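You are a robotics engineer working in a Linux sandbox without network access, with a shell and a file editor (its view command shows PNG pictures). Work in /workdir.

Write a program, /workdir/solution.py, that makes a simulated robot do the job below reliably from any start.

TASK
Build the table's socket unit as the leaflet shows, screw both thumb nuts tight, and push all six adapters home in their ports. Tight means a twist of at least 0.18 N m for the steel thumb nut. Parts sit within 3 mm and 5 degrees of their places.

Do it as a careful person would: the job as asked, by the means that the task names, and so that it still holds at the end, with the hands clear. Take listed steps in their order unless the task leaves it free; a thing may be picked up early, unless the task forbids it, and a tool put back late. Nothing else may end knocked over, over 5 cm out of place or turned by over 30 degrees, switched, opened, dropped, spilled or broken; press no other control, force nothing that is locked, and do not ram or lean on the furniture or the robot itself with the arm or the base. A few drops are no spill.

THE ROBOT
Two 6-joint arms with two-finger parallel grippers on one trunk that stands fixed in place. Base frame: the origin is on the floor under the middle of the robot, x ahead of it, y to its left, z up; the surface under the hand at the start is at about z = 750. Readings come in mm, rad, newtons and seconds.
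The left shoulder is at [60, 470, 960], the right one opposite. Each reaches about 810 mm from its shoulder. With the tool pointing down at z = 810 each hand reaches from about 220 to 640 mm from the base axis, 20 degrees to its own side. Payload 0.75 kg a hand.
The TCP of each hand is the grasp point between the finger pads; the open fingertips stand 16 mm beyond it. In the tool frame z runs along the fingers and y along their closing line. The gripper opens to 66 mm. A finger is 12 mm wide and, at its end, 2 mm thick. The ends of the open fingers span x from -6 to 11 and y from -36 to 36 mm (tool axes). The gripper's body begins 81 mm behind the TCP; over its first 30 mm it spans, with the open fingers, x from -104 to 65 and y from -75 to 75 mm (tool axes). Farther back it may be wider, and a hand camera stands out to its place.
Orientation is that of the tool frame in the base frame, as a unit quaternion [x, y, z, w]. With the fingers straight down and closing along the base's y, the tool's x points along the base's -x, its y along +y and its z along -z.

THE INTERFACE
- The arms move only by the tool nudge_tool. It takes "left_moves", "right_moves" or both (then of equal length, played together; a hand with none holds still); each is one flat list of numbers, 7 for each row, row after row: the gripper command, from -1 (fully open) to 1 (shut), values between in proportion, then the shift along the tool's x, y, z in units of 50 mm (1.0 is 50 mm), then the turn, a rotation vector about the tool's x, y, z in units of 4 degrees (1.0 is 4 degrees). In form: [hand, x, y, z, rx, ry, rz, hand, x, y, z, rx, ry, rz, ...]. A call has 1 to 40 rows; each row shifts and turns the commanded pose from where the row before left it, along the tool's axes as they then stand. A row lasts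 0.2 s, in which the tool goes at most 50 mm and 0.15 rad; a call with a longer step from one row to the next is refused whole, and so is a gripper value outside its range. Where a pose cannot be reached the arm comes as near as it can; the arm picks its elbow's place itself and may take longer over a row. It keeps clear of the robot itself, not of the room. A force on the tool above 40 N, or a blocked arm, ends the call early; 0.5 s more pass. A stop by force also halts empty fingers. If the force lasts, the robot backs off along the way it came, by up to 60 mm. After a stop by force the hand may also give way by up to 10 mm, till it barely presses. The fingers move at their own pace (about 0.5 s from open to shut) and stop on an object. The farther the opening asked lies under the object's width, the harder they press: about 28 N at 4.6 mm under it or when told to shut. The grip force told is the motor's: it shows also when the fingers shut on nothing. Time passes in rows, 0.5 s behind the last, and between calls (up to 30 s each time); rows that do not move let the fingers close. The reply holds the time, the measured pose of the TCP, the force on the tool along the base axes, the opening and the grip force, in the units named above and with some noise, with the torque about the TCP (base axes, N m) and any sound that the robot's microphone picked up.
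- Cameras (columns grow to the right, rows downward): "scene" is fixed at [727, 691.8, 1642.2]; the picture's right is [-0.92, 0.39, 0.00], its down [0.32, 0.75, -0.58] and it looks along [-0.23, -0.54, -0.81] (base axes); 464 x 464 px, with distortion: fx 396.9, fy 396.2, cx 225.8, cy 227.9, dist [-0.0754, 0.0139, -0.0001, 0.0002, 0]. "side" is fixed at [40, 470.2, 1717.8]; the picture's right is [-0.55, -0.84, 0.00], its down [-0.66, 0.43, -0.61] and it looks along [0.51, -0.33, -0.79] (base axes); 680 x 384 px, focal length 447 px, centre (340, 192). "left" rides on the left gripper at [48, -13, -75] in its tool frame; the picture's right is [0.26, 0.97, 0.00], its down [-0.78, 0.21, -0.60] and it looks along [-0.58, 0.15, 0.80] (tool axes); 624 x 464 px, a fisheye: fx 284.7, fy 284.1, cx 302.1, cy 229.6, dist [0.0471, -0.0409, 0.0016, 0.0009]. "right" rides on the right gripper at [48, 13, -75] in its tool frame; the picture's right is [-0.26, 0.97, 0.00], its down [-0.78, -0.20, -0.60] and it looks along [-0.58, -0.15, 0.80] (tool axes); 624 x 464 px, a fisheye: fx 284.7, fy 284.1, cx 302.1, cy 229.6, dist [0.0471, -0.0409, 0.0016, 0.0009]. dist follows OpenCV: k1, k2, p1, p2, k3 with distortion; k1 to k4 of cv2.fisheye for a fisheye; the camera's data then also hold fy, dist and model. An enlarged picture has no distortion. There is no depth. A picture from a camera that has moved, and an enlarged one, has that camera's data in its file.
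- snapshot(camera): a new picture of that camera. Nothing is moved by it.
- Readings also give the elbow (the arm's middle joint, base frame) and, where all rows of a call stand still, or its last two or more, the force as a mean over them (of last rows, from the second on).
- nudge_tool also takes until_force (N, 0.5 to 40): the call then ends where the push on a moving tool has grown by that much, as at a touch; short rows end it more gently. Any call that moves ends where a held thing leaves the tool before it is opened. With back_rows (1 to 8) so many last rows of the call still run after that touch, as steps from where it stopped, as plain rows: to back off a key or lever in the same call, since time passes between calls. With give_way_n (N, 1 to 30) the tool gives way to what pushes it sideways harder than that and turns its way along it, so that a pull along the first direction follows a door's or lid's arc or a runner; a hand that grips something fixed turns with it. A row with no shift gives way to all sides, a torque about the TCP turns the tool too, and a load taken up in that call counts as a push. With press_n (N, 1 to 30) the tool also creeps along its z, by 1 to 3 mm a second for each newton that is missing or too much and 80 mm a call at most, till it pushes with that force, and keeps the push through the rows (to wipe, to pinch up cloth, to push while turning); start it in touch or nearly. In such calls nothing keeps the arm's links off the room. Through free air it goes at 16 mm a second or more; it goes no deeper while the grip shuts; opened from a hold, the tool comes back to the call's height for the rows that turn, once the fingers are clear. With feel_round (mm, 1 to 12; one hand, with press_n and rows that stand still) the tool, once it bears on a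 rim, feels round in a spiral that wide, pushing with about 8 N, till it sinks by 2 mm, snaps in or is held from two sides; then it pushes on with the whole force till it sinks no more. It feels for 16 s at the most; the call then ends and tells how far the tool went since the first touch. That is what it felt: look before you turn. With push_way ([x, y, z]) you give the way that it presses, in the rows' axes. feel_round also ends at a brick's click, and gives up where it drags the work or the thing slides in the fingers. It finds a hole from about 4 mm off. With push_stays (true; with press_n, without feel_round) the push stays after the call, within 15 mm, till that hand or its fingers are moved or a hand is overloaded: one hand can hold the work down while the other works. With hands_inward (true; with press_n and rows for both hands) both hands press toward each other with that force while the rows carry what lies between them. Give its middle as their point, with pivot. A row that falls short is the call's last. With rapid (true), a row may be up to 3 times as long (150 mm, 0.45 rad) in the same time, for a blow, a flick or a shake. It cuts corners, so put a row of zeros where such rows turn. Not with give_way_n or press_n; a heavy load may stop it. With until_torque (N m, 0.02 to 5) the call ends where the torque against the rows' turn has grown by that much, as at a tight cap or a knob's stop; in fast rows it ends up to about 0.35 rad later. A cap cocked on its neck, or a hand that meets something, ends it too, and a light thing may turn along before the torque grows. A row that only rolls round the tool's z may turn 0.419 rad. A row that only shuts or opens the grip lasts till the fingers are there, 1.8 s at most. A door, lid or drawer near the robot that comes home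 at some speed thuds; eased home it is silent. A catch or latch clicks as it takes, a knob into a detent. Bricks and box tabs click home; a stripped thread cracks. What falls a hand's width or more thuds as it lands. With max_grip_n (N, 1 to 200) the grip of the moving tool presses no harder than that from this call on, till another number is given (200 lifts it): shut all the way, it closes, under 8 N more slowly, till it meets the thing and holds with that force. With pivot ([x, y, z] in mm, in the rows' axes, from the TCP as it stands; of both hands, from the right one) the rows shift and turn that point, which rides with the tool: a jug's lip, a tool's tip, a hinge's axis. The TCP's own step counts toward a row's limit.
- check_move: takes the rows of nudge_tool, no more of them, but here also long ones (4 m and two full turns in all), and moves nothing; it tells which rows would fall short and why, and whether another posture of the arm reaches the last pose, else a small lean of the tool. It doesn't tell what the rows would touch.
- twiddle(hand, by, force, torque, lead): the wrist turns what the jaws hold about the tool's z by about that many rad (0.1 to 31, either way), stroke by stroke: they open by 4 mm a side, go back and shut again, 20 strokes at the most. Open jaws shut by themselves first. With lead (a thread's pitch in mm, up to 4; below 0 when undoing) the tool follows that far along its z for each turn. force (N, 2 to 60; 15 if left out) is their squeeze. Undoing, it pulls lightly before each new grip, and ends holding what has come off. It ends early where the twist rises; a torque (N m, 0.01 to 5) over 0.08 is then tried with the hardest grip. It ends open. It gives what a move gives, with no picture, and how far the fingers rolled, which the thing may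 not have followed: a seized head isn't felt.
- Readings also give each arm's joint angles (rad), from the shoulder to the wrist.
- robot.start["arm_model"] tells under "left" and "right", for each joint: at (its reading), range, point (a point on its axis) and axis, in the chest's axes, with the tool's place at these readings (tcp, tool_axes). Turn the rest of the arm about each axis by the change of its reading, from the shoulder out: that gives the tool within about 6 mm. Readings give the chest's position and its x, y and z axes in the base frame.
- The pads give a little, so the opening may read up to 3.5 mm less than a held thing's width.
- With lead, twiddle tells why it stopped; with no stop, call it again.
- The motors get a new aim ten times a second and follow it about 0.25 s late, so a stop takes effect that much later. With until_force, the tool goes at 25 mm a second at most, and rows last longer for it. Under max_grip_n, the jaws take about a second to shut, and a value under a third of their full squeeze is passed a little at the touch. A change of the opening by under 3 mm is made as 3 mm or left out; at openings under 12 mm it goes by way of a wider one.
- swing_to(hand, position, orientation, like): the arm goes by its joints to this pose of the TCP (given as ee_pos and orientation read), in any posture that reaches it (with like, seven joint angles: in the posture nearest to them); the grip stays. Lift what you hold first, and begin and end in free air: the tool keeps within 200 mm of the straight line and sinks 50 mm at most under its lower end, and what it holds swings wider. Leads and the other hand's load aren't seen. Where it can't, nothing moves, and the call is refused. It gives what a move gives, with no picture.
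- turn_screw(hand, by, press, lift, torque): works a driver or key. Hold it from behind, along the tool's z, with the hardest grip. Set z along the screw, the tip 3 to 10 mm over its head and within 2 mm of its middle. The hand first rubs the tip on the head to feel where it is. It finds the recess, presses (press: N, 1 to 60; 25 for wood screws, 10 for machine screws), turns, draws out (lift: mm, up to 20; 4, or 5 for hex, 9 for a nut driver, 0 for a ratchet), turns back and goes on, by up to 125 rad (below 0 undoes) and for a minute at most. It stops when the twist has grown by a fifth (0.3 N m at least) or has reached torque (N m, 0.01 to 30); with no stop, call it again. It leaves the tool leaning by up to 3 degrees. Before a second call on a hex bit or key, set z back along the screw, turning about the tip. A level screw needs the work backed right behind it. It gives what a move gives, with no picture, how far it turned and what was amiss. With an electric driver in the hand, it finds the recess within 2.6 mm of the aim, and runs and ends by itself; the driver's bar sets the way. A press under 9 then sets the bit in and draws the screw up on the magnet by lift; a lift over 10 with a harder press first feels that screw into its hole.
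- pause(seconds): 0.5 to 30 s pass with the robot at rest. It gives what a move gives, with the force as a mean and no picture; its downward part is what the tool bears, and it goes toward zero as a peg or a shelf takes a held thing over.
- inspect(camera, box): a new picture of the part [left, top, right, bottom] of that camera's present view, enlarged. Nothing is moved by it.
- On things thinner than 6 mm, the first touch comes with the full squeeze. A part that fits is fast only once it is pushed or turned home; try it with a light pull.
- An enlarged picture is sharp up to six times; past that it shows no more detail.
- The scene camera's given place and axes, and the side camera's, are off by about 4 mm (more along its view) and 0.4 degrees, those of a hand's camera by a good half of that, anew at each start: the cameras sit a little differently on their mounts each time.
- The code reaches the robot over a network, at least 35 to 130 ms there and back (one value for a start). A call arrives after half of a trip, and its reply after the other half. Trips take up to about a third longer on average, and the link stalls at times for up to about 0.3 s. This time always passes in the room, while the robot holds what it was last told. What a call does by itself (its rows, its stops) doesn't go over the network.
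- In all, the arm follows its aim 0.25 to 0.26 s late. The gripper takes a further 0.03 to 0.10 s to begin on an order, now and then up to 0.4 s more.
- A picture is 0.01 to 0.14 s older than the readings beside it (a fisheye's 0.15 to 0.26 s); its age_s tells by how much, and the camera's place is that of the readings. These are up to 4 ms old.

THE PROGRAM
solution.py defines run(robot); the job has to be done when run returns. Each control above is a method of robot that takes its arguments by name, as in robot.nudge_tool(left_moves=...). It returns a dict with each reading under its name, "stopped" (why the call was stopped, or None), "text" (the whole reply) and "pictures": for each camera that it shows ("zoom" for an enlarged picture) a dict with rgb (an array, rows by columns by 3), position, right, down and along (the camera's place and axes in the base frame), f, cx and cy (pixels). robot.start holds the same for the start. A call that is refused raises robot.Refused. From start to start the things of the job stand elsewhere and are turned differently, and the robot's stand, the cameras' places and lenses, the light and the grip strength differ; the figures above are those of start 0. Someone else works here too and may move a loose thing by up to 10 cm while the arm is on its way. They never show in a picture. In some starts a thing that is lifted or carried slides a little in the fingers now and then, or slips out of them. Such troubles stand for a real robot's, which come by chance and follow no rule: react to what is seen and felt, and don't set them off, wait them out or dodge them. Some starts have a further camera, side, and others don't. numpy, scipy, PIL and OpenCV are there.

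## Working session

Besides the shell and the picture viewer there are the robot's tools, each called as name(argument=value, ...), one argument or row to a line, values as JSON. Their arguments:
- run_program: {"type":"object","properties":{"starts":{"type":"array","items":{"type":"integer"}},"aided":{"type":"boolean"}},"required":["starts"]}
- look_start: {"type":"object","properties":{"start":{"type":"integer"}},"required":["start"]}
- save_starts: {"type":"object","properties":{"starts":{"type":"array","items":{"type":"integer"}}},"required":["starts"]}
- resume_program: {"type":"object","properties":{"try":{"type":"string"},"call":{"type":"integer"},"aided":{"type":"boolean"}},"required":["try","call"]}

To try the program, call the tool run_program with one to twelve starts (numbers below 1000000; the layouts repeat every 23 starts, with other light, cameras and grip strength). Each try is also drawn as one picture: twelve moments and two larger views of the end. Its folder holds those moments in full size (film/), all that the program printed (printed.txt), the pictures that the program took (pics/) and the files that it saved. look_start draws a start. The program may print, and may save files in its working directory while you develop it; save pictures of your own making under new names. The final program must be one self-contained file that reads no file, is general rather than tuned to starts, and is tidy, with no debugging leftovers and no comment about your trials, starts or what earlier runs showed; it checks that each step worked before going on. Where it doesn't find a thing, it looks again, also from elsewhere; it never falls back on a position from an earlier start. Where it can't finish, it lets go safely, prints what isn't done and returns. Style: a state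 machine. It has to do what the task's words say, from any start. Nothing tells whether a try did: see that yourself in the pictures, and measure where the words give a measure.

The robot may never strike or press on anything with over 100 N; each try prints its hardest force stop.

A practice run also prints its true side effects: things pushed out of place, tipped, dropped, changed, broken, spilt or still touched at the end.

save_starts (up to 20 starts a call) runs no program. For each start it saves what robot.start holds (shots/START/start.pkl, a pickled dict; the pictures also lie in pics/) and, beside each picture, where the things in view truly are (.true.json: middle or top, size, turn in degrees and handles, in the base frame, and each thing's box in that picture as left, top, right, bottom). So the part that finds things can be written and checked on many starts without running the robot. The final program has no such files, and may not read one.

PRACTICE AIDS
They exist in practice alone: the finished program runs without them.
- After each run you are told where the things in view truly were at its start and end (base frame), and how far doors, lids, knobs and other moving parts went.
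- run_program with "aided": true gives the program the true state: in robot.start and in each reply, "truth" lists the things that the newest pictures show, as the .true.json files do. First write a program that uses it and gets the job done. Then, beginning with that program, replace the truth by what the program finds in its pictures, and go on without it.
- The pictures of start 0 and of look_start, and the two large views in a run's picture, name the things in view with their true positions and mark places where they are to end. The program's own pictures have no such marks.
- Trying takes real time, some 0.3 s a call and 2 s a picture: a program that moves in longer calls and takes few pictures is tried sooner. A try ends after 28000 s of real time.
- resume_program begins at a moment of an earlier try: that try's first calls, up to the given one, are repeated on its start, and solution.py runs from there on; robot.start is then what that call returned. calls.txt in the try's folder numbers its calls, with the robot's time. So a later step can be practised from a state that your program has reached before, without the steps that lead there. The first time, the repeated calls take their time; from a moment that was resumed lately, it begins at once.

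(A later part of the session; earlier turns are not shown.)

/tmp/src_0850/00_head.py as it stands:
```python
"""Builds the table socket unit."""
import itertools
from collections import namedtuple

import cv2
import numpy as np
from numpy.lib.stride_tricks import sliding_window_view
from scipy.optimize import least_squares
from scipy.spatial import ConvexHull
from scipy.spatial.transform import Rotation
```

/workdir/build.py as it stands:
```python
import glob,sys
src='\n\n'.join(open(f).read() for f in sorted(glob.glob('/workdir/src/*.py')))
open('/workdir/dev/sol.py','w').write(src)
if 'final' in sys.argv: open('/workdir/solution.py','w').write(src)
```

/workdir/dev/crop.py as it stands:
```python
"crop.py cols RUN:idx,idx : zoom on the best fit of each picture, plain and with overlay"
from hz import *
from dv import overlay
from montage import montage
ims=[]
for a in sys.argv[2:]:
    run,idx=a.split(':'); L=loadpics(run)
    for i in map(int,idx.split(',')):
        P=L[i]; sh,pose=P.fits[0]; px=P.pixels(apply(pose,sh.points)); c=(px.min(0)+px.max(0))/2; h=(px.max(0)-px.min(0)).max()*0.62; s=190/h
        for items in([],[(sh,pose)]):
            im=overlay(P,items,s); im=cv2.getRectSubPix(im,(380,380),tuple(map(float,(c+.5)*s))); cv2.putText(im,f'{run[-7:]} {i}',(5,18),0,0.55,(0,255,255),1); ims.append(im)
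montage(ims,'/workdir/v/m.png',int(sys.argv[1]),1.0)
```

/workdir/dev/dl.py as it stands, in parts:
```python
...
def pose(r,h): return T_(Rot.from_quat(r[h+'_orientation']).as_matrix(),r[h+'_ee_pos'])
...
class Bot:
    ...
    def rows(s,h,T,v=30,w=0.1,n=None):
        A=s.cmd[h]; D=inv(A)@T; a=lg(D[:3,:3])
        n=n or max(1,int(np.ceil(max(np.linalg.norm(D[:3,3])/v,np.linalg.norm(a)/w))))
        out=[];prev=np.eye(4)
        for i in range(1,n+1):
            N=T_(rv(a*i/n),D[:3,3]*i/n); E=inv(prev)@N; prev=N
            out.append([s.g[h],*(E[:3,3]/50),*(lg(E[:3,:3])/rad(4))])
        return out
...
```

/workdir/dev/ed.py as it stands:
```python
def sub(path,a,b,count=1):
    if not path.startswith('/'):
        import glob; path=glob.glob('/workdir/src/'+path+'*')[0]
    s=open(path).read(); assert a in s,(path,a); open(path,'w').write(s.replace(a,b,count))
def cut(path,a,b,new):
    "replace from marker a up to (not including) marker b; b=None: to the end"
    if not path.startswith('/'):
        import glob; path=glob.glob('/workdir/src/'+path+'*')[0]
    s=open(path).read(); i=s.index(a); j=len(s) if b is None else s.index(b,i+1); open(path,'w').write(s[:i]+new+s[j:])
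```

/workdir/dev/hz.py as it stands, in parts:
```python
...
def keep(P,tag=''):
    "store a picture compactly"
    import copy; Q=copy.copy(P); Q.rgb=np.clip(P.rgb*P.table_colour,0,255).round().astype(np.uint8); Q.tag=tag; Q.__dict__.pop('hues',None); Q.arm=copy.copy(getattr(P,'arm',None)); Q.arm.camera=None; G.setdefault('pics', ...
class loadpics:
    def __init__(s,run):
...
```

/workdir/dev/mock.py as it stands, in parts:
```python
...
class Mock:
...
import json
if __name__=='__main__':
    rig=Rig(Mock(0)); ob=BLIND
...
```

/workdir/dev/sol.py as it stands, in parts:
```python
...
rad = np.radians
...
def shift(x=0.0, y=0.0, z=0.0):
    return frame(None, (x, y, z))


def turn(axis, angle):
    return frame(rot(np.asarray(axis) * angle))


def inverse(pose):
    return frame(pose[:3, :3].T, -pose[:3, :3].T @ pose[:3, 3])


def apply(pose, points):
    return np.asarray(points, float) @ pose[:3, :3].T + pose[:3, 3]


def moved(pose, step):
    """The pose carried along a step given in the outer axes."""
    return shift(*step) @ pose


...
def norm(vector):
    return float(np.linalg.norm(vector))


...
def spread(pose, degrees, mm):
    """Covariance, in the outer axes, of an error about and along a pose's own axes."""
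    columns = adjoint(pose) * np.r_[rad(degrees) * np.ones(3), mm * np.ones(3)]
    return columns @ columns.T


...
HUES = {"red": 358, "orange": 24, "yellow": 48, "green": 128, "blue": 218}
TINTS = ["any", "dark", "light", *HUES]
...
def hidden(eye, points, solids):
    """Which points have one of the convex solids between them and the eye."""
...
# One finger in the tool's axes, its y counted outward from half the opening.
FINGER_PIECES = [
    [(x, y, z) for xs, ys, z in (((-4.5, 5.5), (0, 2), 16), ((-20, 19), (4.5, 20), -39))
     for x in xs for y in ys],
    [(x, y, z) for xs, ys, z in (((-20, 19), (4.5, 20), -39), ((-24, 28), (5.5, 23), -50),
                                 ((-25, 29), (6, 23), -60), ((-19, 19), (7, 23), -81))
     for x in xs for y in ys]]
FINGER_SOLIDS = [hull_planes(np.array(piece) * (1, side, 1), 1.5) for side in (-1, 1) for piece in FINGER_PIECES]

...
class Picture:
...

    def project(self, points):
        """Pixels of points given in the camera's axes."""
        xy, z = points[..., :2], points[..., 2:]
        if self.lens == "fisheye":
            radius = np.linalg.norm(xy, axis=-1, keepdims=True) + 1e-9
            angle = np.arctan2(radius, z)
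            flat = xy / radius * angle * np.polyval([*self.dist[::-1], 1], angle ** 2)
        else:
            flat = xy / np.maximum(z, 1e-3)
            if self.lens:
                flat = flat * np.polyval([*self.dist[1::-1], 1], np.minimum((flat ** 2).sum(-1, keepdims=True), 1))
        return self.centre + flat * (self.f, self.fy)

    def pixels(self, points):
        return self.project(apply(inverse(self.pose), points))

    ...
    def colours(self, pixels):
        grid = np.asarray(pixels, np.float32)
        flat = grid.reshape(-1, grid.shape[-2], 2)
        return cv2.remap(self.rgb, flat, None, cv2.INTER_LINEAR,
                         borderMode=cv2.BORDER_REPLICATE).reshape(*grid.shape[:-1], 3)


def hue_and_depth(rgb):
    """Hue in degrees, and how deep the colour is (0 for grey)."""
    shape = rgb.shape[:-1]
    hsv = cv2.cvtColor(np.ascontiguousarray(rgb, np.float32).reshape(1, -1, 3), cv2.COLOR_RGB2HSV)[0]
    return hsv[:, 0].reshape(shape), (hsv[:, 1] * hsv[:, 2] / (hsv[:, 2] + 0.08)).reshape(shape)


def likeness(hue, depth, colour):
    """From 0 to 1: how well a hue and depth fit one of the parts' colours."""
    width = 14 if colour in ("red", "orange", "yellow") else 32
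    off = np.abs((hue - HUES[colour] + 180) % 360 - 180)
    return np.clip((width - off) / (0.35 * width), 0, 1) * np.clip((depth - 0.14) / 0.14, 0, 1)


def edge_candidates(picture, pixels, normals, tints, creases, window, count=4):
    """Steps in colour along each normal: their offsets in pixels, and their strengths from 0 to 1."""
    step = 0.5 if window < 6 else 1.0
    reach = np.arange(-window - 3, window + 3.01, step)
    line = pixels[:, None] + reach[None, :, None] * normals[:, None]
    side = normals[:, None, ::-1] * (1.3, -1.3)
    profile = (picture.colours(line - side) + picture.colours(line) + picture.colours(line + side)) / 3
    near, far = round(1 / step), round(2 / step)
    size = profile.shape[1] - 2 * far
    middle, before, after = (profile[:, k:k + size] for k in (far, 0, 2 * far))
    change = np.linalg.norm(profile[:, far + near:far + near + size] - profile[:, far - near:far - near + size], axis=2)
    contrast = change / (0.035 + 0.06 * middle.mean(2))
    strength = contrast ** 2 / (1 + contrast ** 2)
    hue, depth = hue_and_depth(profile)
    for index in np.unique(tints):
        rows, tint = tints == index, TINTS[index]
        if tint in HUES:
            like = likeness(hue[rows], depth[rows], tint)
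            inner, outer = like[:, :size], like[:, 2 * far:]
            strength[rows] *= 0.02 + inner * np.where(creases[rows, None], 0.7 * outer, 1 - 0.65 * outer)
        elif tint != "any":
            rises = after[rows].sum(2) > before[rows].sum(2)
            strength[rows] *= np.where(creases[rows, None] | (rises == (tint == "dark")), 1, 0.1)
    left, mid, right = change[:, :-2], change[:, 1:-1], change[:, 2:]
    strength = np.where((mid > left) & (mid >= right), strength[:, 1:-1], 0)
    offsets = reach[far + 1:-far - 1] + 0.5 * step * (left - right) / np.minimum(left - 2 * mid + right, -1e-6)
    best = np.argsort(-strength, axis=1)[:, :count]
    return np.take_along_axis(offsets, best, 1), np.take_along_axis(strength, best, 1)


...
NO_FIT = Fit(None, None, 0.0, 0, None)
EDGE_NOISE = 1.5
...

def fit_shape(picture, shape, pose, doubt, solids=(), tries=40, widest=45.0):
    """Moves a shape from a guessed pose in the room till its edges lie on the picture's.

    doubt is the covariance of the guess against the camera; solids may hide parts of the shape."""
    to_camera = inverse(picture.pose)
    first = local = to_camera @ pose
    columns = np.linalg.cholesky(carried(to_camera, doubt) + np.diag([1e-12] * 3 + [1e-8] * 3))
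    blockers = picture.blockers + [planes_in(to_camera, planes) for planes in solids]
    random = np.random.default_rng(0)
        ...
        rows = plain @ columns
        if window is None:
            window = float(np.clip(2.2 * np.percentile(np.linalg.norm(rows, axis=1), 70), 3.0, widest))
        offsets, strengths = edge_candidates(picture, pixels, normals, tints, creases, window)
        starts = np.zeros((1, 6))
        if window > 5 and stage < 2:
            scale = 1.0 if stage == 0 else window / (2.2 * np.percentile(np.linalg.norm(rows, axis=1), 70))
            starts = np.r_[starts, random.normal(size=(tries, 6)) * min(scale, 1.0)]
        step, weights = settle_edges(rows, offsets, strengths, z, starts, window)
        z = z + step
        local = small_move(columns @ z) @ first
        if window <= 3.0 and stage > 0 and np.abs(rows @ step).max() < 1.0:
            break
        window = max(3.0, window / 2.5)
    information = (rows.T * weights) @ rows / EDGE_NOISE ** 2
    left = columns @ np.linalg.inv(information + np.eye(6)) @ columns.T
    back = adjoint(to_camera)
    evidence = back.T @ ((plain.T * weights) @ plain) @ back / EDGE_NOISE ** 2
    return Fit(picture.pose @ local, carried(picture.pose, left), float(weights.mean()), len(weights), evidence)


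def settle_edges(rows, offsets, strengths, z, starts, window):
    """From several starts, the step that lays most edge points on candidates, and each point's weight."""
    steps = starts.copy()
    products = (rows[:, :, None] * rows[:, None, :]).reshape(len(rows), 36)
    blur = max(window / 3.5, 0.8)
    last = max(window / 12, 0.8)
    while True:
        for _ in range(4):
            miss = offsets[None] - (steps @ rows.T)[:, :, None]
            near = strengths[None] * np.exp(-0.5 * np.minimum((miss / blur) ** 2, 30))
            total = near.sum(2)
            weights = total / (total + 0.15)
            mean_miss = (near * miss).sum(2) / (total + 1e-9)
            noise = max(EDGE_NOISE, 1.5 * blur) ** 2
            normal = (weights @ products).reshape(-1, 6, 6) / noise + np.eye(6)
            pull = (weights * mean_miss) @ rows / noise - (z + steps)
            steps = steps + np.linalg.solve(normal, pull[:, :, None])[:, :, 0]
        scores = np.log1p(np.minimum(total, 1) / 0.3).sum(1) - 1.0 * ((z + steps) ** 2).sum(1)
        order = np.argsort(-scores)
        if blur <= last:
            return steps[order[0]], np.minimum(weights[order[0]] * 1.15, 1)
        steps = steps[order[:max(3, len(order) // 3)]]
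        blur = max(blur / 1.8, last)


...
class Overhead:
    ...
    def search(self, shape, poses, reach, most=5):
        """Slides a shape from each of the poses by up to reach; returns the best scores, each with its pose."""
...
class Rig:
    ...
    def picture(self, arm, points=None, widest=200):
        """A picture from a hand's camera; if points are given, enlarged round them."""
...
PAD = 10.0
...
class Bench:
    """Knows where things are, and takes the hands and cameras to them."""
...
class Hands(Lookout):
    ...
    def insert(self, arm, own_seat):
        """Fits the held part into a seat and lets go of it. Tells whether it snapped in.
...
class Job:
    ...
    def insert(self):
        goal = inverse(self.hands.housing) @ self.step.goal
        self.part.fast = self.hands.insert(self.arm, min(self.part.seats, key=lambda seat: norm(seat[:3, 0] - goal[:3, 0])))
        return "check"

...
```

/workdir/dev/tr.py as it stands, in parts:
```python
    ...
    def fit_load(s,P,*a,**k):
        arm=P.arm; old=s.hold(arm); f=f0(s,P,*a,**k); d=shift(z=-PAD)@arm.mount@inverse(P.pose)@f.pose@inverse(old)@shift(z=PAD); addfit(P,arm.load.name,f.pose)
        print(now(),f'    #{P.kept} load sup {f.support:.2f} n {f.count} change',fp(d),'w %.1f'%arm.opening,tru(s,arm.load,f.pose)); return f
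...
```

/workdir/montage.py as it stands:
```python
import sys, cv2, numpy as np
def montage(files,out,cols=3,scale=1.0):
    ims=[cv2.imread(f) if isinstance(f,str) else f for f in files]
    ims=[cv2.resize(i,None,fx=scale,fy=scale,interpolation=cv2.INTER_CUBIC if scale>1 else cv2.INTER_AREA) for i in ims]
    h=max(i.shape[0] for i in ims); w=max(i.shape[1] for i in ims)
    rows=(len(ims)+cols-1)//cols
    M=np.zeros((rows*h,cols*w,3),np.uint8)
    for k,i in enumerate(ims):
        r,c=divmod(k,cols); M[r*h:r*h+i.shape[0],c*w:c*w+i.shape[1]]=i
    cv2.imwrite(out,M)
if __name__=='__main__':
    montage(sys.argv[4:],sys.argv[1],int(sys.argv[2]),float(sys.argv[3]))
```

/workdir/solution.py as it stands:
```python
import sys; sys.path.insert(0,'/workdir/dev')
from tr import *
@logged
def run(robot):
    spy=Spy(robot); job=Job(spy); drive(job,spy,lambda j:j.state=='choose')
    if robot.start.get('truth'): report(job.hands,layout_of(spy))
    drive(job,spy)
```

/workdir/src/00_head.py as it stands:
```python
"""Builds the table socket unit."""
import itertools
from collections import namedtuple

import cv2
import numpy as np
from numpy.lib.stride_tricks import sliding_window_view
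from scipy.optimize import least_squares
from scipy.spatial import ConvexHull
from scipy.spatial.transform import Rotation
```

```bash
cd /workdir/dev && cat > l2.py <<'EOF'
"replay in-hand sequences: l2.py namepattern [runpattern] [v]"
from tr import *
import re
from mock import Mock
def load(pat,runs=''):
    out=[]
    for f in sorted(glob.glob('/tmp/seq/*.pkl')):
        if re.search(runs,f): out+=[s for s in pickle.load(open(f,'rb')) if re.search(pat,s['name'])]
    return out
def pic(it):
    Q=copy.copy(it['P']); Q.arm=copy.copy(Q.arm); Q.raw=cv2.imdecode(Q.rgb,1); Q.rgb=Q.raw.astype(np.float32)/Q.table_colour; return Q
B=Bench(Mock(0))
def replay(s,old=False):
    part=next(p for p in B.parts if p.name==s['name']); arm=None; rows=[]
    for it in s['items']:
        P=pic(it)
        if arm is not None: P.arm.load_in_view,P.arm.first_in_view=arm.load_in_view,arm.first_in_view
        else: P.arm.first_in_view=P.arm.load_in_view
        arm=P.arm; arm.load=part; B.solids=lambda *a:it['solids']
        if old: W,sup=it['old'],it['sup']
        else: f=B.fit_load(P); W,sup=P.pose@arm.load_in_view,f.support
        mid=(part.corners.min(0)+part.corners.max(0))/2; e=apply(W,mid)-it['true']; tl=np.degrees(np.arccos(W[2,2].clip(-1,1)))
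        lat=norm((inverse(it['H']@part.seats[0])@W)[:2,3]) if it['H'] is not None and it['snapped'] else np.nan
        rows.append((it['i'],sup,norm(e[:2]),e[2],tl-it['tilt'],lat,it['tilt']))
    return np.array(rows)
def summary(S,old=False,verbose=False):
    by={}
    for s in S:
        R=replay(s,old); by.setdefault(s['name'],[]).append(R[:8])
        if verbose and (np.abs(R[:,4]).max()>2.9 or R[:,2].max()>4.5 or np.nanmax(np.r_[R[:,5],0])>2): print(s['run'],s['name'],s['desc'][-28:],' '.join(f"#{r[0]:.0f}:{r[1]:.2f},{r[2]:.0f},{r[3]:.0f},t{r[4]:.0f}" for r in R[:9]),'lat %.1f'%np.nanmax(np.r_[R[:,5],0]))
    for k,v in sorted(by.items()):
        R=np.concatenate(v); rms=lambda x:np.sqrt(np.nanmean(x**2))
        print(f"{k:14s} n{len(R):3d} sup {np.median(R[:,1]):.2f}/{np.percentile(R[:,1],10):.2f} xy {rms(R[:,2]):.2f} z {np.std(R[:,3]):.2f} tilt {rms(R[:,4]):.2f} max {np.abs(R[:,4]).max():.1f} snaplat {rms(R[:,5]):.2f} max {np.nanmax(np.r_[R[:,5],0]):.1f}")
if __name__=='__main__':
    S=load(sys.argv[1],sys.argv[2] if len(sys.argv)>2 else ''); summary(S,'old' in sys.argv,'v' in sys.argv)
EOF
python3 l2.py plug . old v 2>&1 | cut -c1-260
```

```text
026_start81 green plug t w11 45L>45L to [512.  49.] #198:0.73,4,-4,t4 #199:0.73,4,-3,t-4 #201:0.71,4,-3,t-5 lat 0.0
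026_start86 green plug t w11 20L>20L to [513. -43.] #236:0.79,5,-0,t0 #237:0.56,2,-0,t-0 #239:0.65,2,-0,t1 lat 0.3
030_start101 white plug t w36 40H>50L to [515. -34.] #195:0.77,5,1,t-1 #196:0.88,2,-0,t-2 #197:0.89,2,1,t-1 #199:0.93,3,-1,t0 lat 0.3
030_start103 green plug t w11 20L>20L to [520. -49.] #210:0.70,1,-2,t0 #211:0.70,3,-2,t4 #212:0.63,3,-1,t-3 #214:0.64,3,-2,t-3 #216:0.64,3,-2,t-4 #218:0.63,4,-2,t-3 #220:0.55,4,-2,t-3 #221:0.69,2,-2,t-2 #223:0.64,4,-2,t-3 lat 1.1
030_start94 green plug t w11 45L>45L to [512.  50.] #204:0.59,4,-1,t0 #205:0.69,3,-1,t0 #206:0.75,4,-2,t4 #207:0.55,4,-2,t-5 #208:0.68,4,-2,t-4 #210:0.69,2,0,t-0 #212:0.79,3,1,t-7 #214:0.69,4,1,t-8 #216:0.76,4,1,t-6 lat 0.0
030_start95 blue plug ht w9 30L>30L to [516. -18.] #197:0.84,3,-1,t0 #198:0.69,1,1,t0 #199:0.67,0,0,t0 #201:0.82,3,-2,t3 #203:0.53,3,-2,t-1 #204:0.58,4,-1,t-1 lat 2.7
030_start96 yellow plug w17 15L>15L to [ 559. -184.] #224:0.69,1,-2,t2 #225:0.69,2,-2,t-1 #226:0.59,3,-2,t-1 #227:0.72,3,-2,t0 #229:0.66,4,-2,t-4 #231:0.67,3,-3,t-4 #233:0.64,4,-2,t-4 #235:0.62,3,-2,t-4 #237:0.69,3,-2,t-4 lat 0.0
030_start97 white plug  w42 3L>50L to [ 277. -310.] #141:0.56,4,4,t7 #142:0.70,5,3,t6 #143:0.61,3,7,t3 lat 0.0
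blue plug      n 48 sup 0.75/0.60 xy 1.67 z 0.80 tilt 0.76 max 2.9 snaplat 1.01 max 2.7
green plug     n 61 sup 0.66/0.59 xy 2.37 z 1.19 tilt 2.29 max 8.2 snaplat 0.52 max 0.7
orange plug    n 38 sup 0.85/0.79 xy 1.41 z 0.46 tilt 0.55 max 1.5 snaplat 0.80 max 1.2
red plug       n 55 sup 0.89/0.81 xy 1.52 z 0.98 tilt 0.84 max 2.3 snaplat 0.79 max 1.3
white plug     n 72 sup 0.88/0.82 xy 2.16 z 1.41 tilt 1.46 max 6.6 snaplat 0.52 max 0.8
yellow plug    n 46 sup 0.89/0.68 xy 1.94 z 1.08 tilt 1.27 max 4.4 snaplat 0.85 max 1.1
```

```bash
cd /workdir && cp -r src /tmp/src_1115 && cat dev/ed.py && cat > /tmp/e.py <<'EOF'
import sys; sys.path.insert(0,'/workdir/dev')
from ed import *
sub('30','def fit_shape(picture, shape, pose, doubt, solids=(), tries=40, widest=45.0):','def fit_shape(picture, shape, pose, doubt, solids=(), tries=40, widest=45.0, noise=EDGE_NOISE):')
sub('30','settle_edges(rows, offsets, strengths, z, starts, window)\n        z =','settle_edges(rows, offsets, strengths, z, starts, window, noise)\n        z =')
sub('30','def settle_edges(rows, offsets, strengths, z, starts, window):','def settle_edges(rows, offsets, strengths, z, starts, window, noise):')
sub('30','''            noise = max(EDGE_NOISE, 1.5 * blur) ** 2
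            normal = (weights @ products).reshape(-1, 6, 6) / noise + np.eye(6)
            pull = (weights * mean_miss) @ rows / noise - (z + steps)''','''            variance = max(noise, 1.5 * blur) ** 2
            normal = (weights @ products).reshape(-1, 6, 6) / variance + np.eye(6)
            pull = (weights * mean_miss) @ rows / variance - (z + steps)''')
sub('30','information = (rows.T * weights) @ rows / EDGE_NOISE ** 2','information = (rows.T * weights) @ rows / noise ** 2')
sub('30','@ back / EDGE_NOISE ** 2','@ back / noise ** 2')
EOF
python3 /tmp/e.py && python3 build.py && cat > dev/l3.py <<'EOF'
from l2 import *
import l2
def make(anchor,noise,hloose,hlast=0.05,dtight=(2.0,1.5)):
    def fit_load(self, picture, others=()):
        arm, part, solids = picture.arm, picture.arm.load, self.solids()
        pads = picture.pose @ inverse(arm.mount) @ shift(z=PAD)
        poses = [picture.pose @ arm.first_in_view] if anchor else [picture.pose @ arm.load_in_view]
        ways = [way - (way @ pads[:3, 1]) * pads[:3, 1] for way in (-Z, pads[:3, 2])]
        slid = [moved(pads @ turn(Y, rad(angle)) @ inverse(pads) @ poses[0], step) for angle in (0, -15, 15, -30, 30)
                for step in (0 * Z, *(mm * way for way in ways for mm in (6, 13)))]
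        tight, loose = spread(pads, (0.7, dtight[0], 0.7), (dtight[1], 0.8, dtight[1])), spread(pads, (3.0, 12.0, 3.0), (4.0, 1.0, 4.0))
        score, best, won = -1.0, NO_FIT, 0
        for k,(guesses, doubt, handicap, enough) in enumerate(((poses, tight, 0.0, 0.72),  (poses, loose, hloose, 0.66), (slid, loose / 3, hloose+0.12, 0.0))):
            if score+handicap>0.97: break
            for guess in guesses:
                fit = fit_shape(picture, part.shape, guess, doubt, solids, widest=90,noise=noise)
                if fit.support - handicap > score and fit.count >= 0.6 * best.count:
                    score, best, won = fit.support - handicap, fit, k
            if score > enough or (k==1 and score>0.5):
                break
        if best.support > 0.45:
            arm.load_in_view = inverse(picture.pose) @ best.pose
            if won: arm.first_in_view=arm.load_in_view
        return best
    return fit_load
if __name__=='__main__':
    S=load(sys.argv[1],'')
    for a in sys.argv[2:]:
        print('--',a); Bench.fit_load=make(*eval(a)); summary(S,False,False)
EOF
cd dev; time python3 l3.py '(green|blue) plug' 1,1.5,0.2 1,4,0.2 1,8,0.2 0,8,0.2
```

```text
def sub(path,a,b,count=1):
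    if not path.startswith('/'):
        import glob; path=glob.glob('/workdir/src/'+path+'*')[0]
    s=open(path).read(); assert a in s,(path,a); open(path,'w').write(s.replace(a,b,count))
def cut(path,a,b,new):
    "replace from marker a up to (not including) marker b; b=None: to the end"
    if not path.startswith('/'):
        import glob; path=glob.glob('/workdir/src/'+path+'*')[0]
    s=open(path).read(); i=s.index(a); j=len(s) if b is None else s.index(b,i+1); open(path,'w').write(s[:i]+new+s[j:])
-- 1,1.5,0.2
blue plug      n 48 sup 0.70/0.58 xy 1.55 z 0.80 tilt 0.63 max 1.9 snaplat 0.58 max 0.8
green plug     n 61 sup 0.62/0.53 xy 2.00 z 1.08 tilt 1.70 max 7.4 snaplat 0.94 max 2.4
-- 1,4,0.2
blue plug      n 48 sup 0.67/0.57 xy 1.62 z 0.83 tilt 0.62 max 1.6 snaplat 0.98 max 1.7
green plug     n 61 sup 0.61/0.49 xy 1.75 z 0.96 tilt 1.62 max 7.7 snaplat 0.64 max 1.1
-- 1,8,0.2
blue plug      n 48 sup 0.64/0.55 xy 1.93 z 1.26 tilt 0.72 max 1.7 snaplat 1.50 max 3.4
green plug     n 61 sup 0.54/0.42 xy 1.82 z 0.91 tilt 1.88 max 9.9 snaplat 0.92 max 1.8
-- 0,8,0.2
blue plug      n 48 sup 0.66/0.57 xy 1.69 z 0.83 tilt 0.69 max 1.5 snaplat 0.89 max 1.8
green plug     n 61 sup 0.56/0.44 xy 1.75 z 0.85 tilt 1.83 max 9.8 snaplat 0.58 max 0.9
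real	1m5.137s
user	1m4.308s
sys	0m0.561s
```

```bash
cd /workdir/dev && cat > /tmp/q.py <<'EOF'
import sys; sys.path.insert(0,'/workdir/dev')
from l3 import *
S=load('green plug',''); Bench.fit_load=make(1,2.5,0.2)
for s in S:
    R=replay(s); print(s['run'][-7:],s['desc'][-30:-16],' '.join(f"#{r[0]:.0f}:{r[1]:.2f},{r[2]:.0f},{r[3]:.0f},t{r[4]:.0f}" for r in R[:9]),'lat %.1f'%np.nanmax(np.r_[R[:,5],0]))
EOF
python3 /tmp/q.py; python3 crop.py 4 026_start81:198,199 030_start103:210,211,212,221 030_start95:201,203
```

```text
start81 ght w11 45L>45 #198:0.51,1,-2,t1 #199:0.69,4,-3,t-4 #201:0.55,4,-3,t-5 lat 0.0
start81 eft w11 22L>25 #206:0.58,1,-0,t1 #207:0.58,1,-0,t-0 #209:0.62,3,0,t1 lat 2.9
start86 ght w11 20L>20 #236:0.70,5,-0,t-0 #237:0.50,1,-0,t0 #239:0.62,1,-0,t0 lat 0.3
tart100 ght w11 20L>20 #191:0.74,1,-0,t-0 #192:0.77,1,-0,t-1 #193:0.61,0,-1,t2 #195:0.58,1,-1,t0 #197:0.48,1,-1,t-0 #198:0.62,1,-1,t0 lat 1.0
tart101 t w11 15L>15L  #224:0.67,4,-2,t1 #225:0.58,2,-2,t0 #226:0.50,2,-1,t0 #227:0.57,2,-1,t-0 #229:0.62,1,-2,t1 lat 0.6
tart102 ght w11 20L>20 #193:0.73,4,-0,t1 #194:0.70,1,0,t-1 #195:0.61,1,-1,t-0 #197:0.63,2,0,t-1 lat 0.7
tart103 ght w11 20L>20 #210:0.66,1,-1,t-0 #211:0.53,0,-1,t2 #212:0.64,1,-0,t0 #214:0.63,0,-2,t0 #216:0.62,1,-1,t-2 #218:0.60,2,-1,t-3 #220:0.50,2,-3,t-4 #221:0.55,3,-1,t-3 #223:0.44,3,-2,t-3 lat 6.4
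start93 t w11 15L>15L  #208:0.71,1,-1,t-0 #209:0.64,1,-0,t-0 #210:0.62,1,-0,t-0 #212:0.64,1,1,t1 lat 0.2
start94 ght w11 45L>45 #204:0.55,3,-1,t-0 #205:0.64,3,-1,t0 #206:0.54,1,-0,t0 #207:0.54,1,-0,t1 #208:0.52,1,-0,t1 #210:0.53,0,1,t3 #212:0.77,3,1,t-5 #214:0.73,3,1,t-8 #216:0.70,3,2,t-7 lat 0.0
start95 ght w11 21L>20 #209:0.62,3,-1,t0 #210:0.63,0,1,t-0 #211:0.55,2,1,t-0 #213:0.64,1,1,t0 lat 0.8
start96 t w11 16L>15L  #215:0.70,4,1,t-1 #216:0.69,2,1,t-1 #217:0.64,2,1,t-1 #219:0.69,1,0,t1 lat 0.7
start97 ght w11 19L>20 #215:0.46,2,-0,t0 #216:0.62,1,1,t-0 #217:0.57,1,1,t-0 #219:0.65,1,0,t-0 lat 0.6
start98 ght w11 20L>20 #228:0.62,3,0,t-0 #229:0.61,0,1,t-1 #230:0.48,0,0,t-0 #231:0.51,0,0,t-0 #233:0.63,1,-1,t-1 lat 0.1
```

View /workdir/v/m.png

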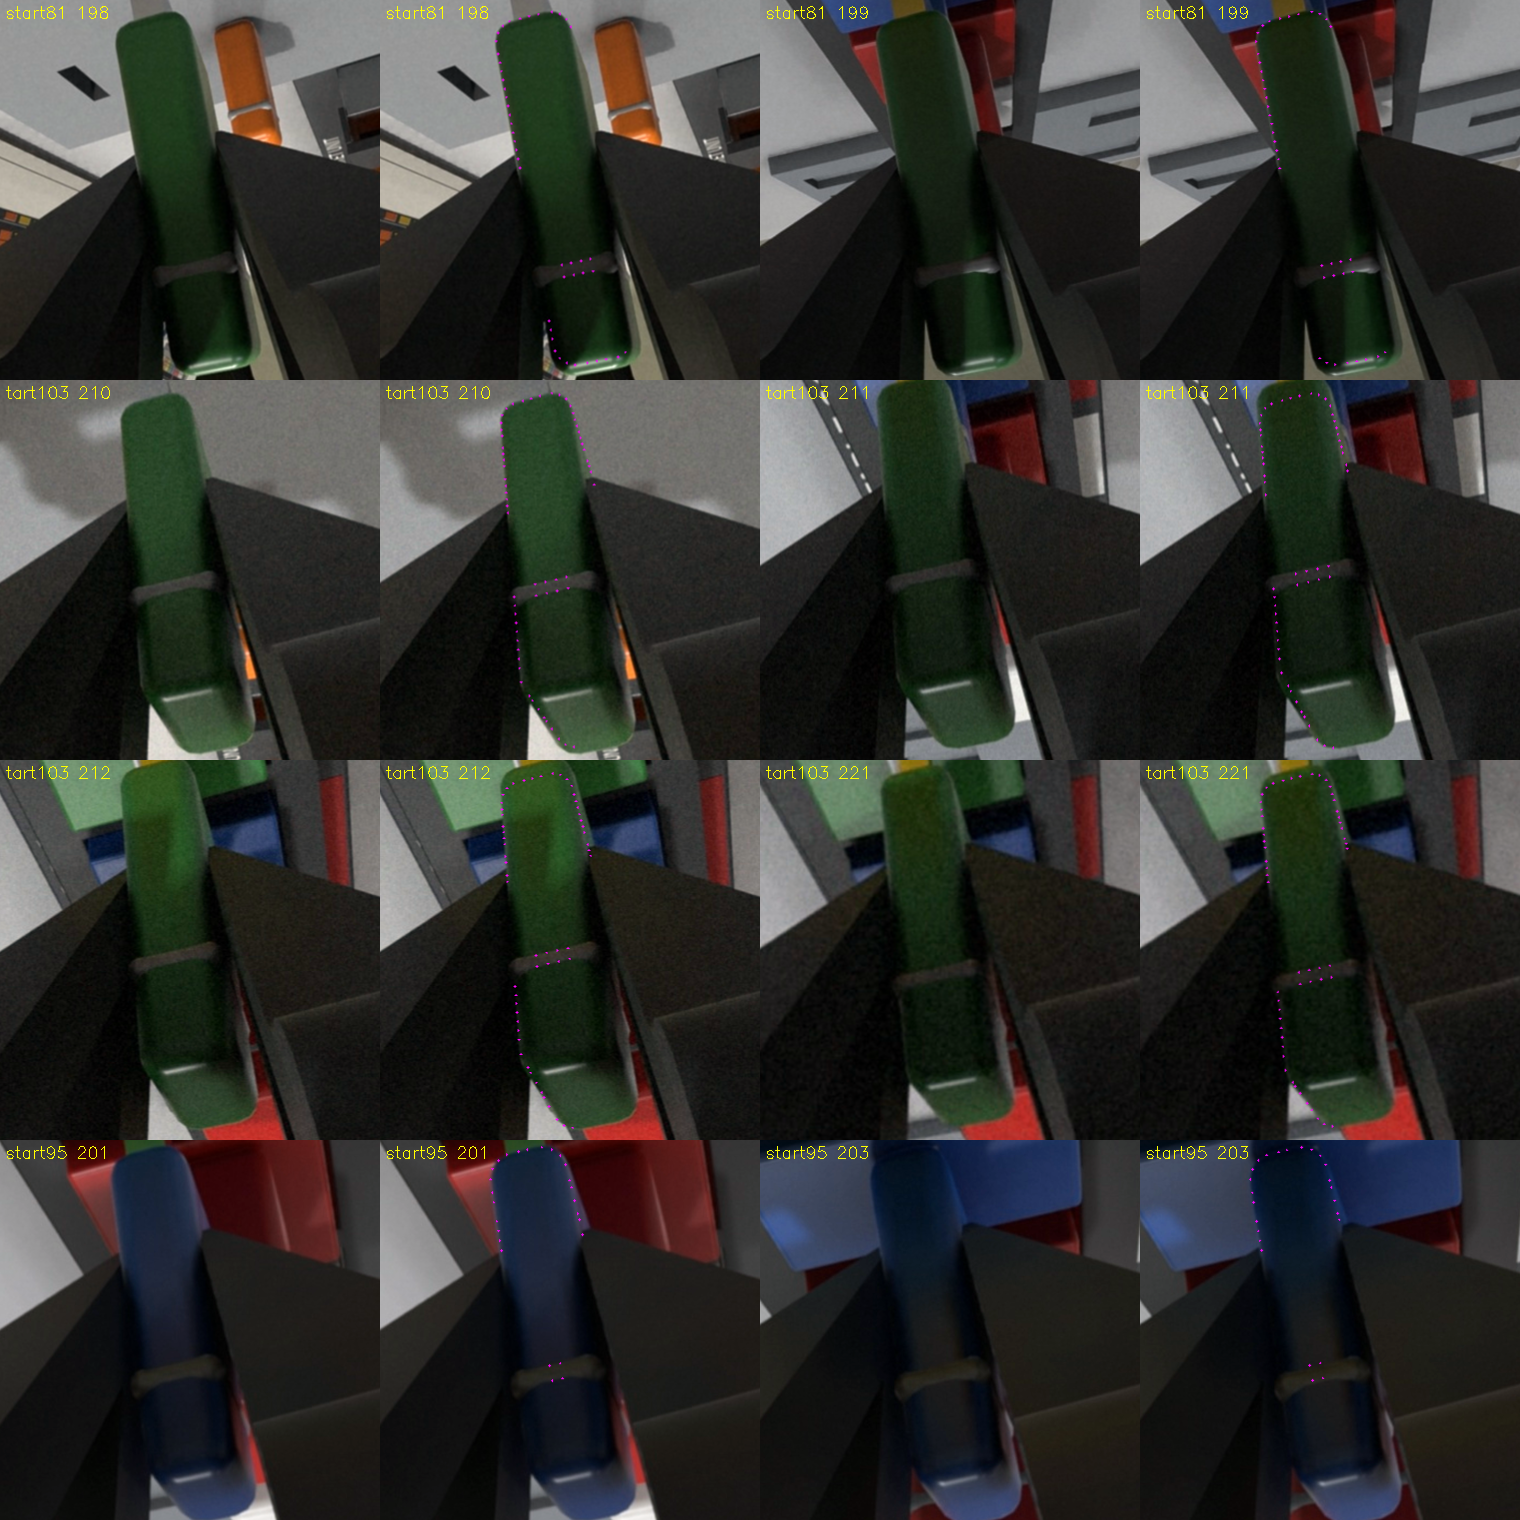

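```bash
cd /workdir/dev && cat > /tmp/q.py <<'EOF'
import sys; sys.path.insert(0,'/workdir/dev')
from l2 import *
from montage import montage
ims=[]
for run,i in (('030_start103',210),('030_start95',201),('026_start81',198),('030_start100',191),('030_start98',228),('030_start93',208)):
    L=loadpics(run); P=L[i]; sh,pose=P.fits[0]
    im=np.ascontiguousarray((255*(P.raw/255.)**0.55).astype(np.uint8)[...,::-1])
    g=np.stack(np.meshgrid(np.arange(0,624,2),np.arange(0,624,2)),-1).reshape(-1,2)
    rays=P.rays(g)@P.pose[:3,:3]
    for d,col in ((300,(0,255,255)),):
      for k,pl in enumerate(P.blockers[:4]):
        m=hidden(np.zeros(3),rays*d,[pl]).reshape(312,312).astype(np.uint8); m=cv2.resize(m,(624,624),interpolation=0)
        cv2.drawContours(im,cv2.findContours(m,1,1)[0],-1,col if k%2==0 else (255,255,0),1)
    ims.append(im)
montage(ims,'/workdir/v/m.png',3,0.8)
EOF
python3 /tmp/q.py; grep -n "def hull_planes" -A8 ../src/10_geometry.py
```

```text
108:def hull_planes(points, margin=0.0):
109-    """Rows (normal, offset) of the convex hull; inside, normal . x + offset < 0."""
110-    planes = np.unique(np.round(ConvexHull(points).equations, 5), axis=0)
111-    planes[:, 3] -= margin
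112-    return planes
113-
114-
115-def box_planes(low, high):
116-    return np.r_[np.c_[-np.eye(3), low], np.c_[np.eye(3), -np.asarray(high, float)]]
```

View /workdir/v/m.png

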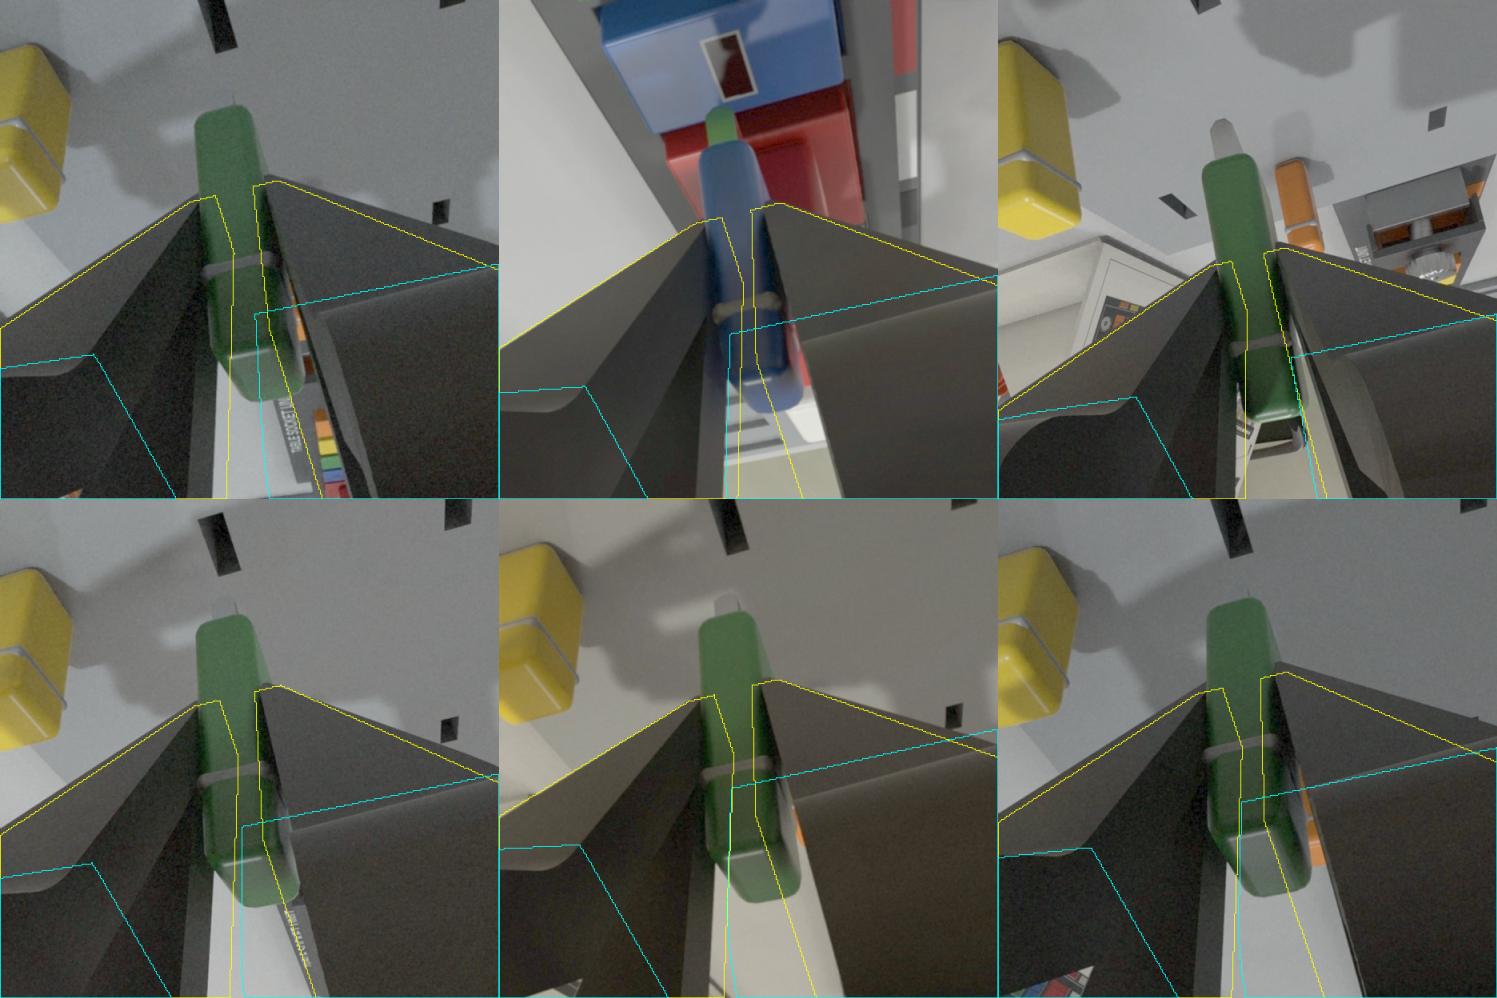

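```bash
cd /workdir && cat > /tmp/e.py <<'EOF'
import sys; sys.path.insert(0,'/workdir/dev')
from ed import *
cut('20','FINGER_PIECES = [','FINGER_SOLIDS','''FINGER_PIECES = [
    [(x, y, z) for xs, ys, z in (((-4.5, 5.5), (1.8, 2.6), 16), ((-20, 19), (6.6, 20), -39))
     for x in xs for y in ys],
    [(x, y, z) for xs, ys, z in (((-20, 19), (6.6, 20), -39), ((-24, 28), (8.8, 23), -50),
                                 ((-25, 29), (9.3, 23), -60), ((-19, 19), (9.3, 23), -81))
     for x in xs for y in ys]]
''')
EOF
python3 /tmp/e.py && python3 build.py && cd dev && sed -i 's|^    im=np.ascont|    P.blockers=[planes_in(inverse(P.arm.mount), planes) for planes in finger_solids(P.arm.opening)]\n    im=np.ascont|' /tmp/q.py && python3 /tmp/q.py; sed -i 's|Q.table_colour; return Q|Q.table_colour; Q.blockers=[planes_in(inverse(Q.arm.mount), planes) for planes in finger_solids(Q.arm.opening)]; return Q|' l2.py;  python3 l3.py '(green|blue) plug' 1,1.5,0.2 1,3,0.2
```

```text
-- 1,1.5,0.2
blue plug      n 48 sup 0.62/0.52 xy 1.79 z 0.72 tilt 0.62 max 1.8 snaplat 0.59 max 0.8
green plug     n 61 sup 0.57/0.46 xy 1.73 z 0.92 tilt 1.55 max 5.4 snaplat 0.99 max 2.6
-- 1,3,0.2
blue plug      n 48 sup 0.61/0.47 xy 1.48 z 0.66 tilt 0.51 max 1.3 snaplat 0.79 max 1.3
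green plug     n 61 sup 0.55/0.43 xy 1.72 z 0.98 tilt 1.77 max 6.4 snaplat 1.01 max 2.6
```

View /workdir/v/m.png

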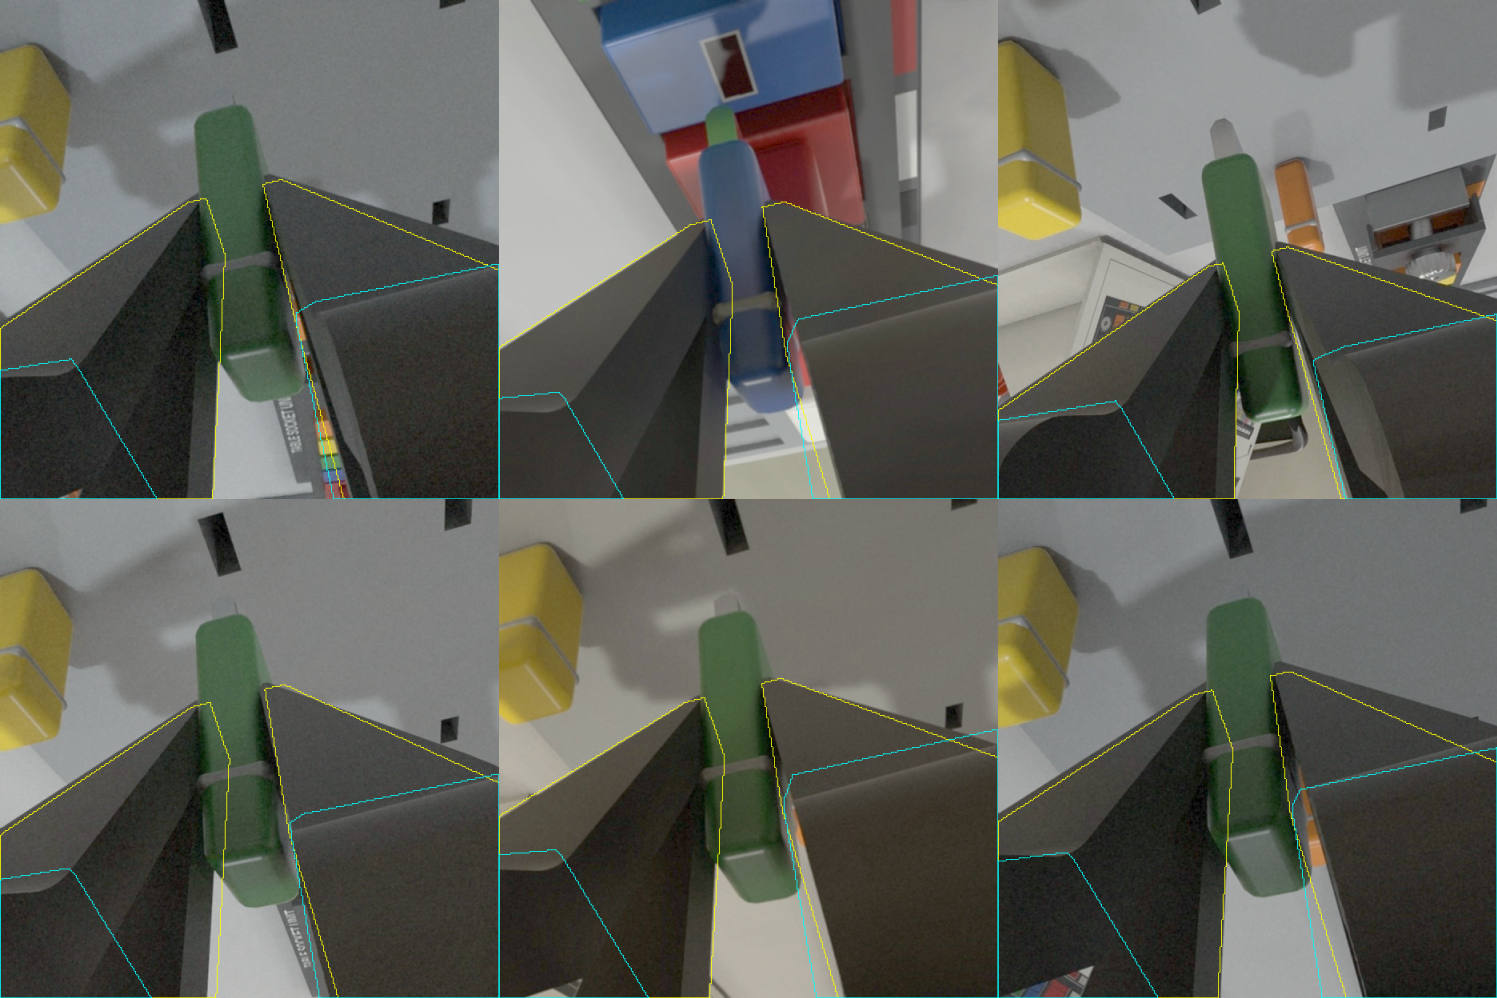

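```bash
cd /workdir && cat > /tmp/e.py <<'EOF'
import sys; sys.path.insert(0,'/workdir/dev')
from ed import *
sub('30','''    def project(self, points):''','''    def halved(self):
        """The same picture with half as many pixels each way."""
        half = copy.copy(self)
        half.f, half.fy, half.centre, half.size = self.f / 2, self.fy / 2, (self.centre - 0.5) / 2, self.size // 2
        half.rgb = cv2.resize(self.rgb, None, fx=0.5, fy=0.5, interpolation=cv2.INTER_AREA)
        return half

    def project(self, points):''')
sub('00','import itertools','import copy\nimport itertools')
cut('30','def edge_candidates','    left, mid, right','''DEEP=[0.0,0.0,5]
def edge_candidates(picture, pixels, normals, tints, creases, window, count=4):
    """Steps in colour along each normal: their offsets in pixels, and their strengths from 0 to 1."""
    step = 0.5 if window < 6 else 1.0
    reach = np.arange(-window - 1 - DEEP[2], window + 1.01 + DEEP[2], step)
    line = pixels[:, None] + reach[None, :, None] * normals[:, None]
    side = normals[:, None, ::-1] * (1.3, -1.3)
    profile = (picture.colours(line - side) + picture.colours(line) + picture.colours(line + side)) / 3
    rim = round(DEEP[2] / step)

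    def beside(values, offset):
        """The values that lie so many pixels outward from each candidate."""
        first = rim + round(offset / step)
        return values[:, first:first + len(reach) - 2 * rim]

    change = np.linalg.norm(beside(profile, 1) - beside(profile, -1), axis=2)
    contrast = change / (0.035 + 0.06 * beside(profile, 0).mean(2))
    strength = contrast ** 2 / (1 + contrast ** 2)
    hue, depth = hue_and_depth(profile)
    for index in np.unique(tints):
        rows, tint = tints == index, TINTS[index]
        if tint in HUES:
            like = likeness(hue[rows], depth[rows], tint)
            inner = np.maximum(beside(like, -2), DEEP[0] * beside(like, -DEEP[2]))
            outer = np.maximum(beside(like, 2), DEEP[1] * beside(like, DEEP[2]))
            strength[rows] *= 0.02 + inner * np.where(creases[rows, None], 0.7 * outer, 1 - 0.65 * outer)
        elif tint != "any":
            rises = beside(profile[rows], 2).sum(2) > beside(profile[rows], -2).sum(2)
            strength[rows] *= np.where(creases[rows, None] | (rises == (tint == "dark")), 1, 0.1)
''')
sub('30','reach[far + 1:-far - 1]','reach[rim + 1:-rim - 1]')
EOF
python3 /tmp/e.py && python3 build.py && cd dev && cat ../src/00_head.py && sed -i 's|def make(anchor,noise,hloose,|def make(anchor,noise,hloose,half=0,deep=(0,0,5),|; s|        arm, part, solids = picture.arm, picture.arm.load, self.solids()|        sol.DEEP[:]=deep; picture=picture.halved() if half else picture\n&|' l3.py && (python3 l3.py '(green|blue) plug' 1,1.5,0.2,1 '1,1.5,0.2,1,(0.7,0,5)' '1,1.5,0.2,1,(0.7,1,5)' > /tmp/o1 &  python3 l3.py '(green|blue) plug' '1,1.5,0.2,0,(0.7,1,8)' '1,2.5,0.2,1,(0.7,1,4)' '1,1.5,0.3,1,(0.7,1,4)'  > /tmp/o2; wait; cat /tmp/o1 /tmp/o2)
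```

```text
"""Builds the table socket unit."""
import copy
import itertools
from collections import namedtuple

import cv2
import numpy as np
from numpy.lib.stride_tricks import sliding_window_view
from scipy.optimize import least_squares
from scipy.spatial import ConvexHull
from scipy.spatial.transform import Rotation
-- 1,1.5,0.2,1
blue plug      n 48 sup 0.73/0.60 xy 1.50 z 0.68 tilt 0.60 max 2.6 snaplat 0.63 max 0.9
green plug     n 61 sup 0.67/0.57 xy 1.72 z 0.82 tilt 1.10 max 4.1 snaplat 1.50 max 2.6
-- 1,1.5,0.2,1,(0.7,0,5)
blue plug      n 48 sup 0.80/0.68 xy 1.37 z 0.67 tilt 0.50 max 1.2 snaplat 0.64 max 0.9
green plug     n 61 sup 0.76/0.61 xy 1.70 z 0.89 tilt 1.11 max 4.4 snaplat 1.47 max 2.5
-- 1,1.5,0.2,1,(0.7,1,5)
blue plug      n 48 sup 0.80/0.67 xy 1.37 z 0.68 tilt 0.50 max 1.2 snaplat 0.64 max 0.9
green plug     n 61 sup 0.76/0.62 xy 1.68 z 0.88 tilt 1.09 max 4.4 snaplat 1.23 max 2.5
-- 1,1.5,0.2,0,(0.7,1,8)
blue plug      n 48 sup 0.74/0.61 xy 1.39 z 0.70 tilt 0.46 max 1.1 snaplat 0.61 max 0.9
green plug     n 61 sup 0.70/0.61 xy 1.70 z 0.76 tilt 0.88 max 2.8 snaplat 0.93 max 2.4
-- 1,2.5,0.2,1,(0.7,1,4)
blue plug      n 48 sup 0.78/0.62 xy 1.45 z 0.76 tilt 0.55 max 1.2 snaplat 0.83 max 1.5
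green plug     n 61 sup 0.72/0.58 xy 1.71 z 0.90 tilt 1.29 max 4.7 snaplat 1.26 max 2.6
-- 1,1.5,0.3,1,(0.7,1,4)
blue plug      n 48 sup 0.78/0.66 xy 1.37 z 0.67 tilt 0.50 max 1.1 snaplat 0.72 max 0.9
green plug     n 61 sup 0.74/0.59 xy 1.71 z 0.93 tilt 1.05 max 4.2 snaplat 1.25 max 2.5
```

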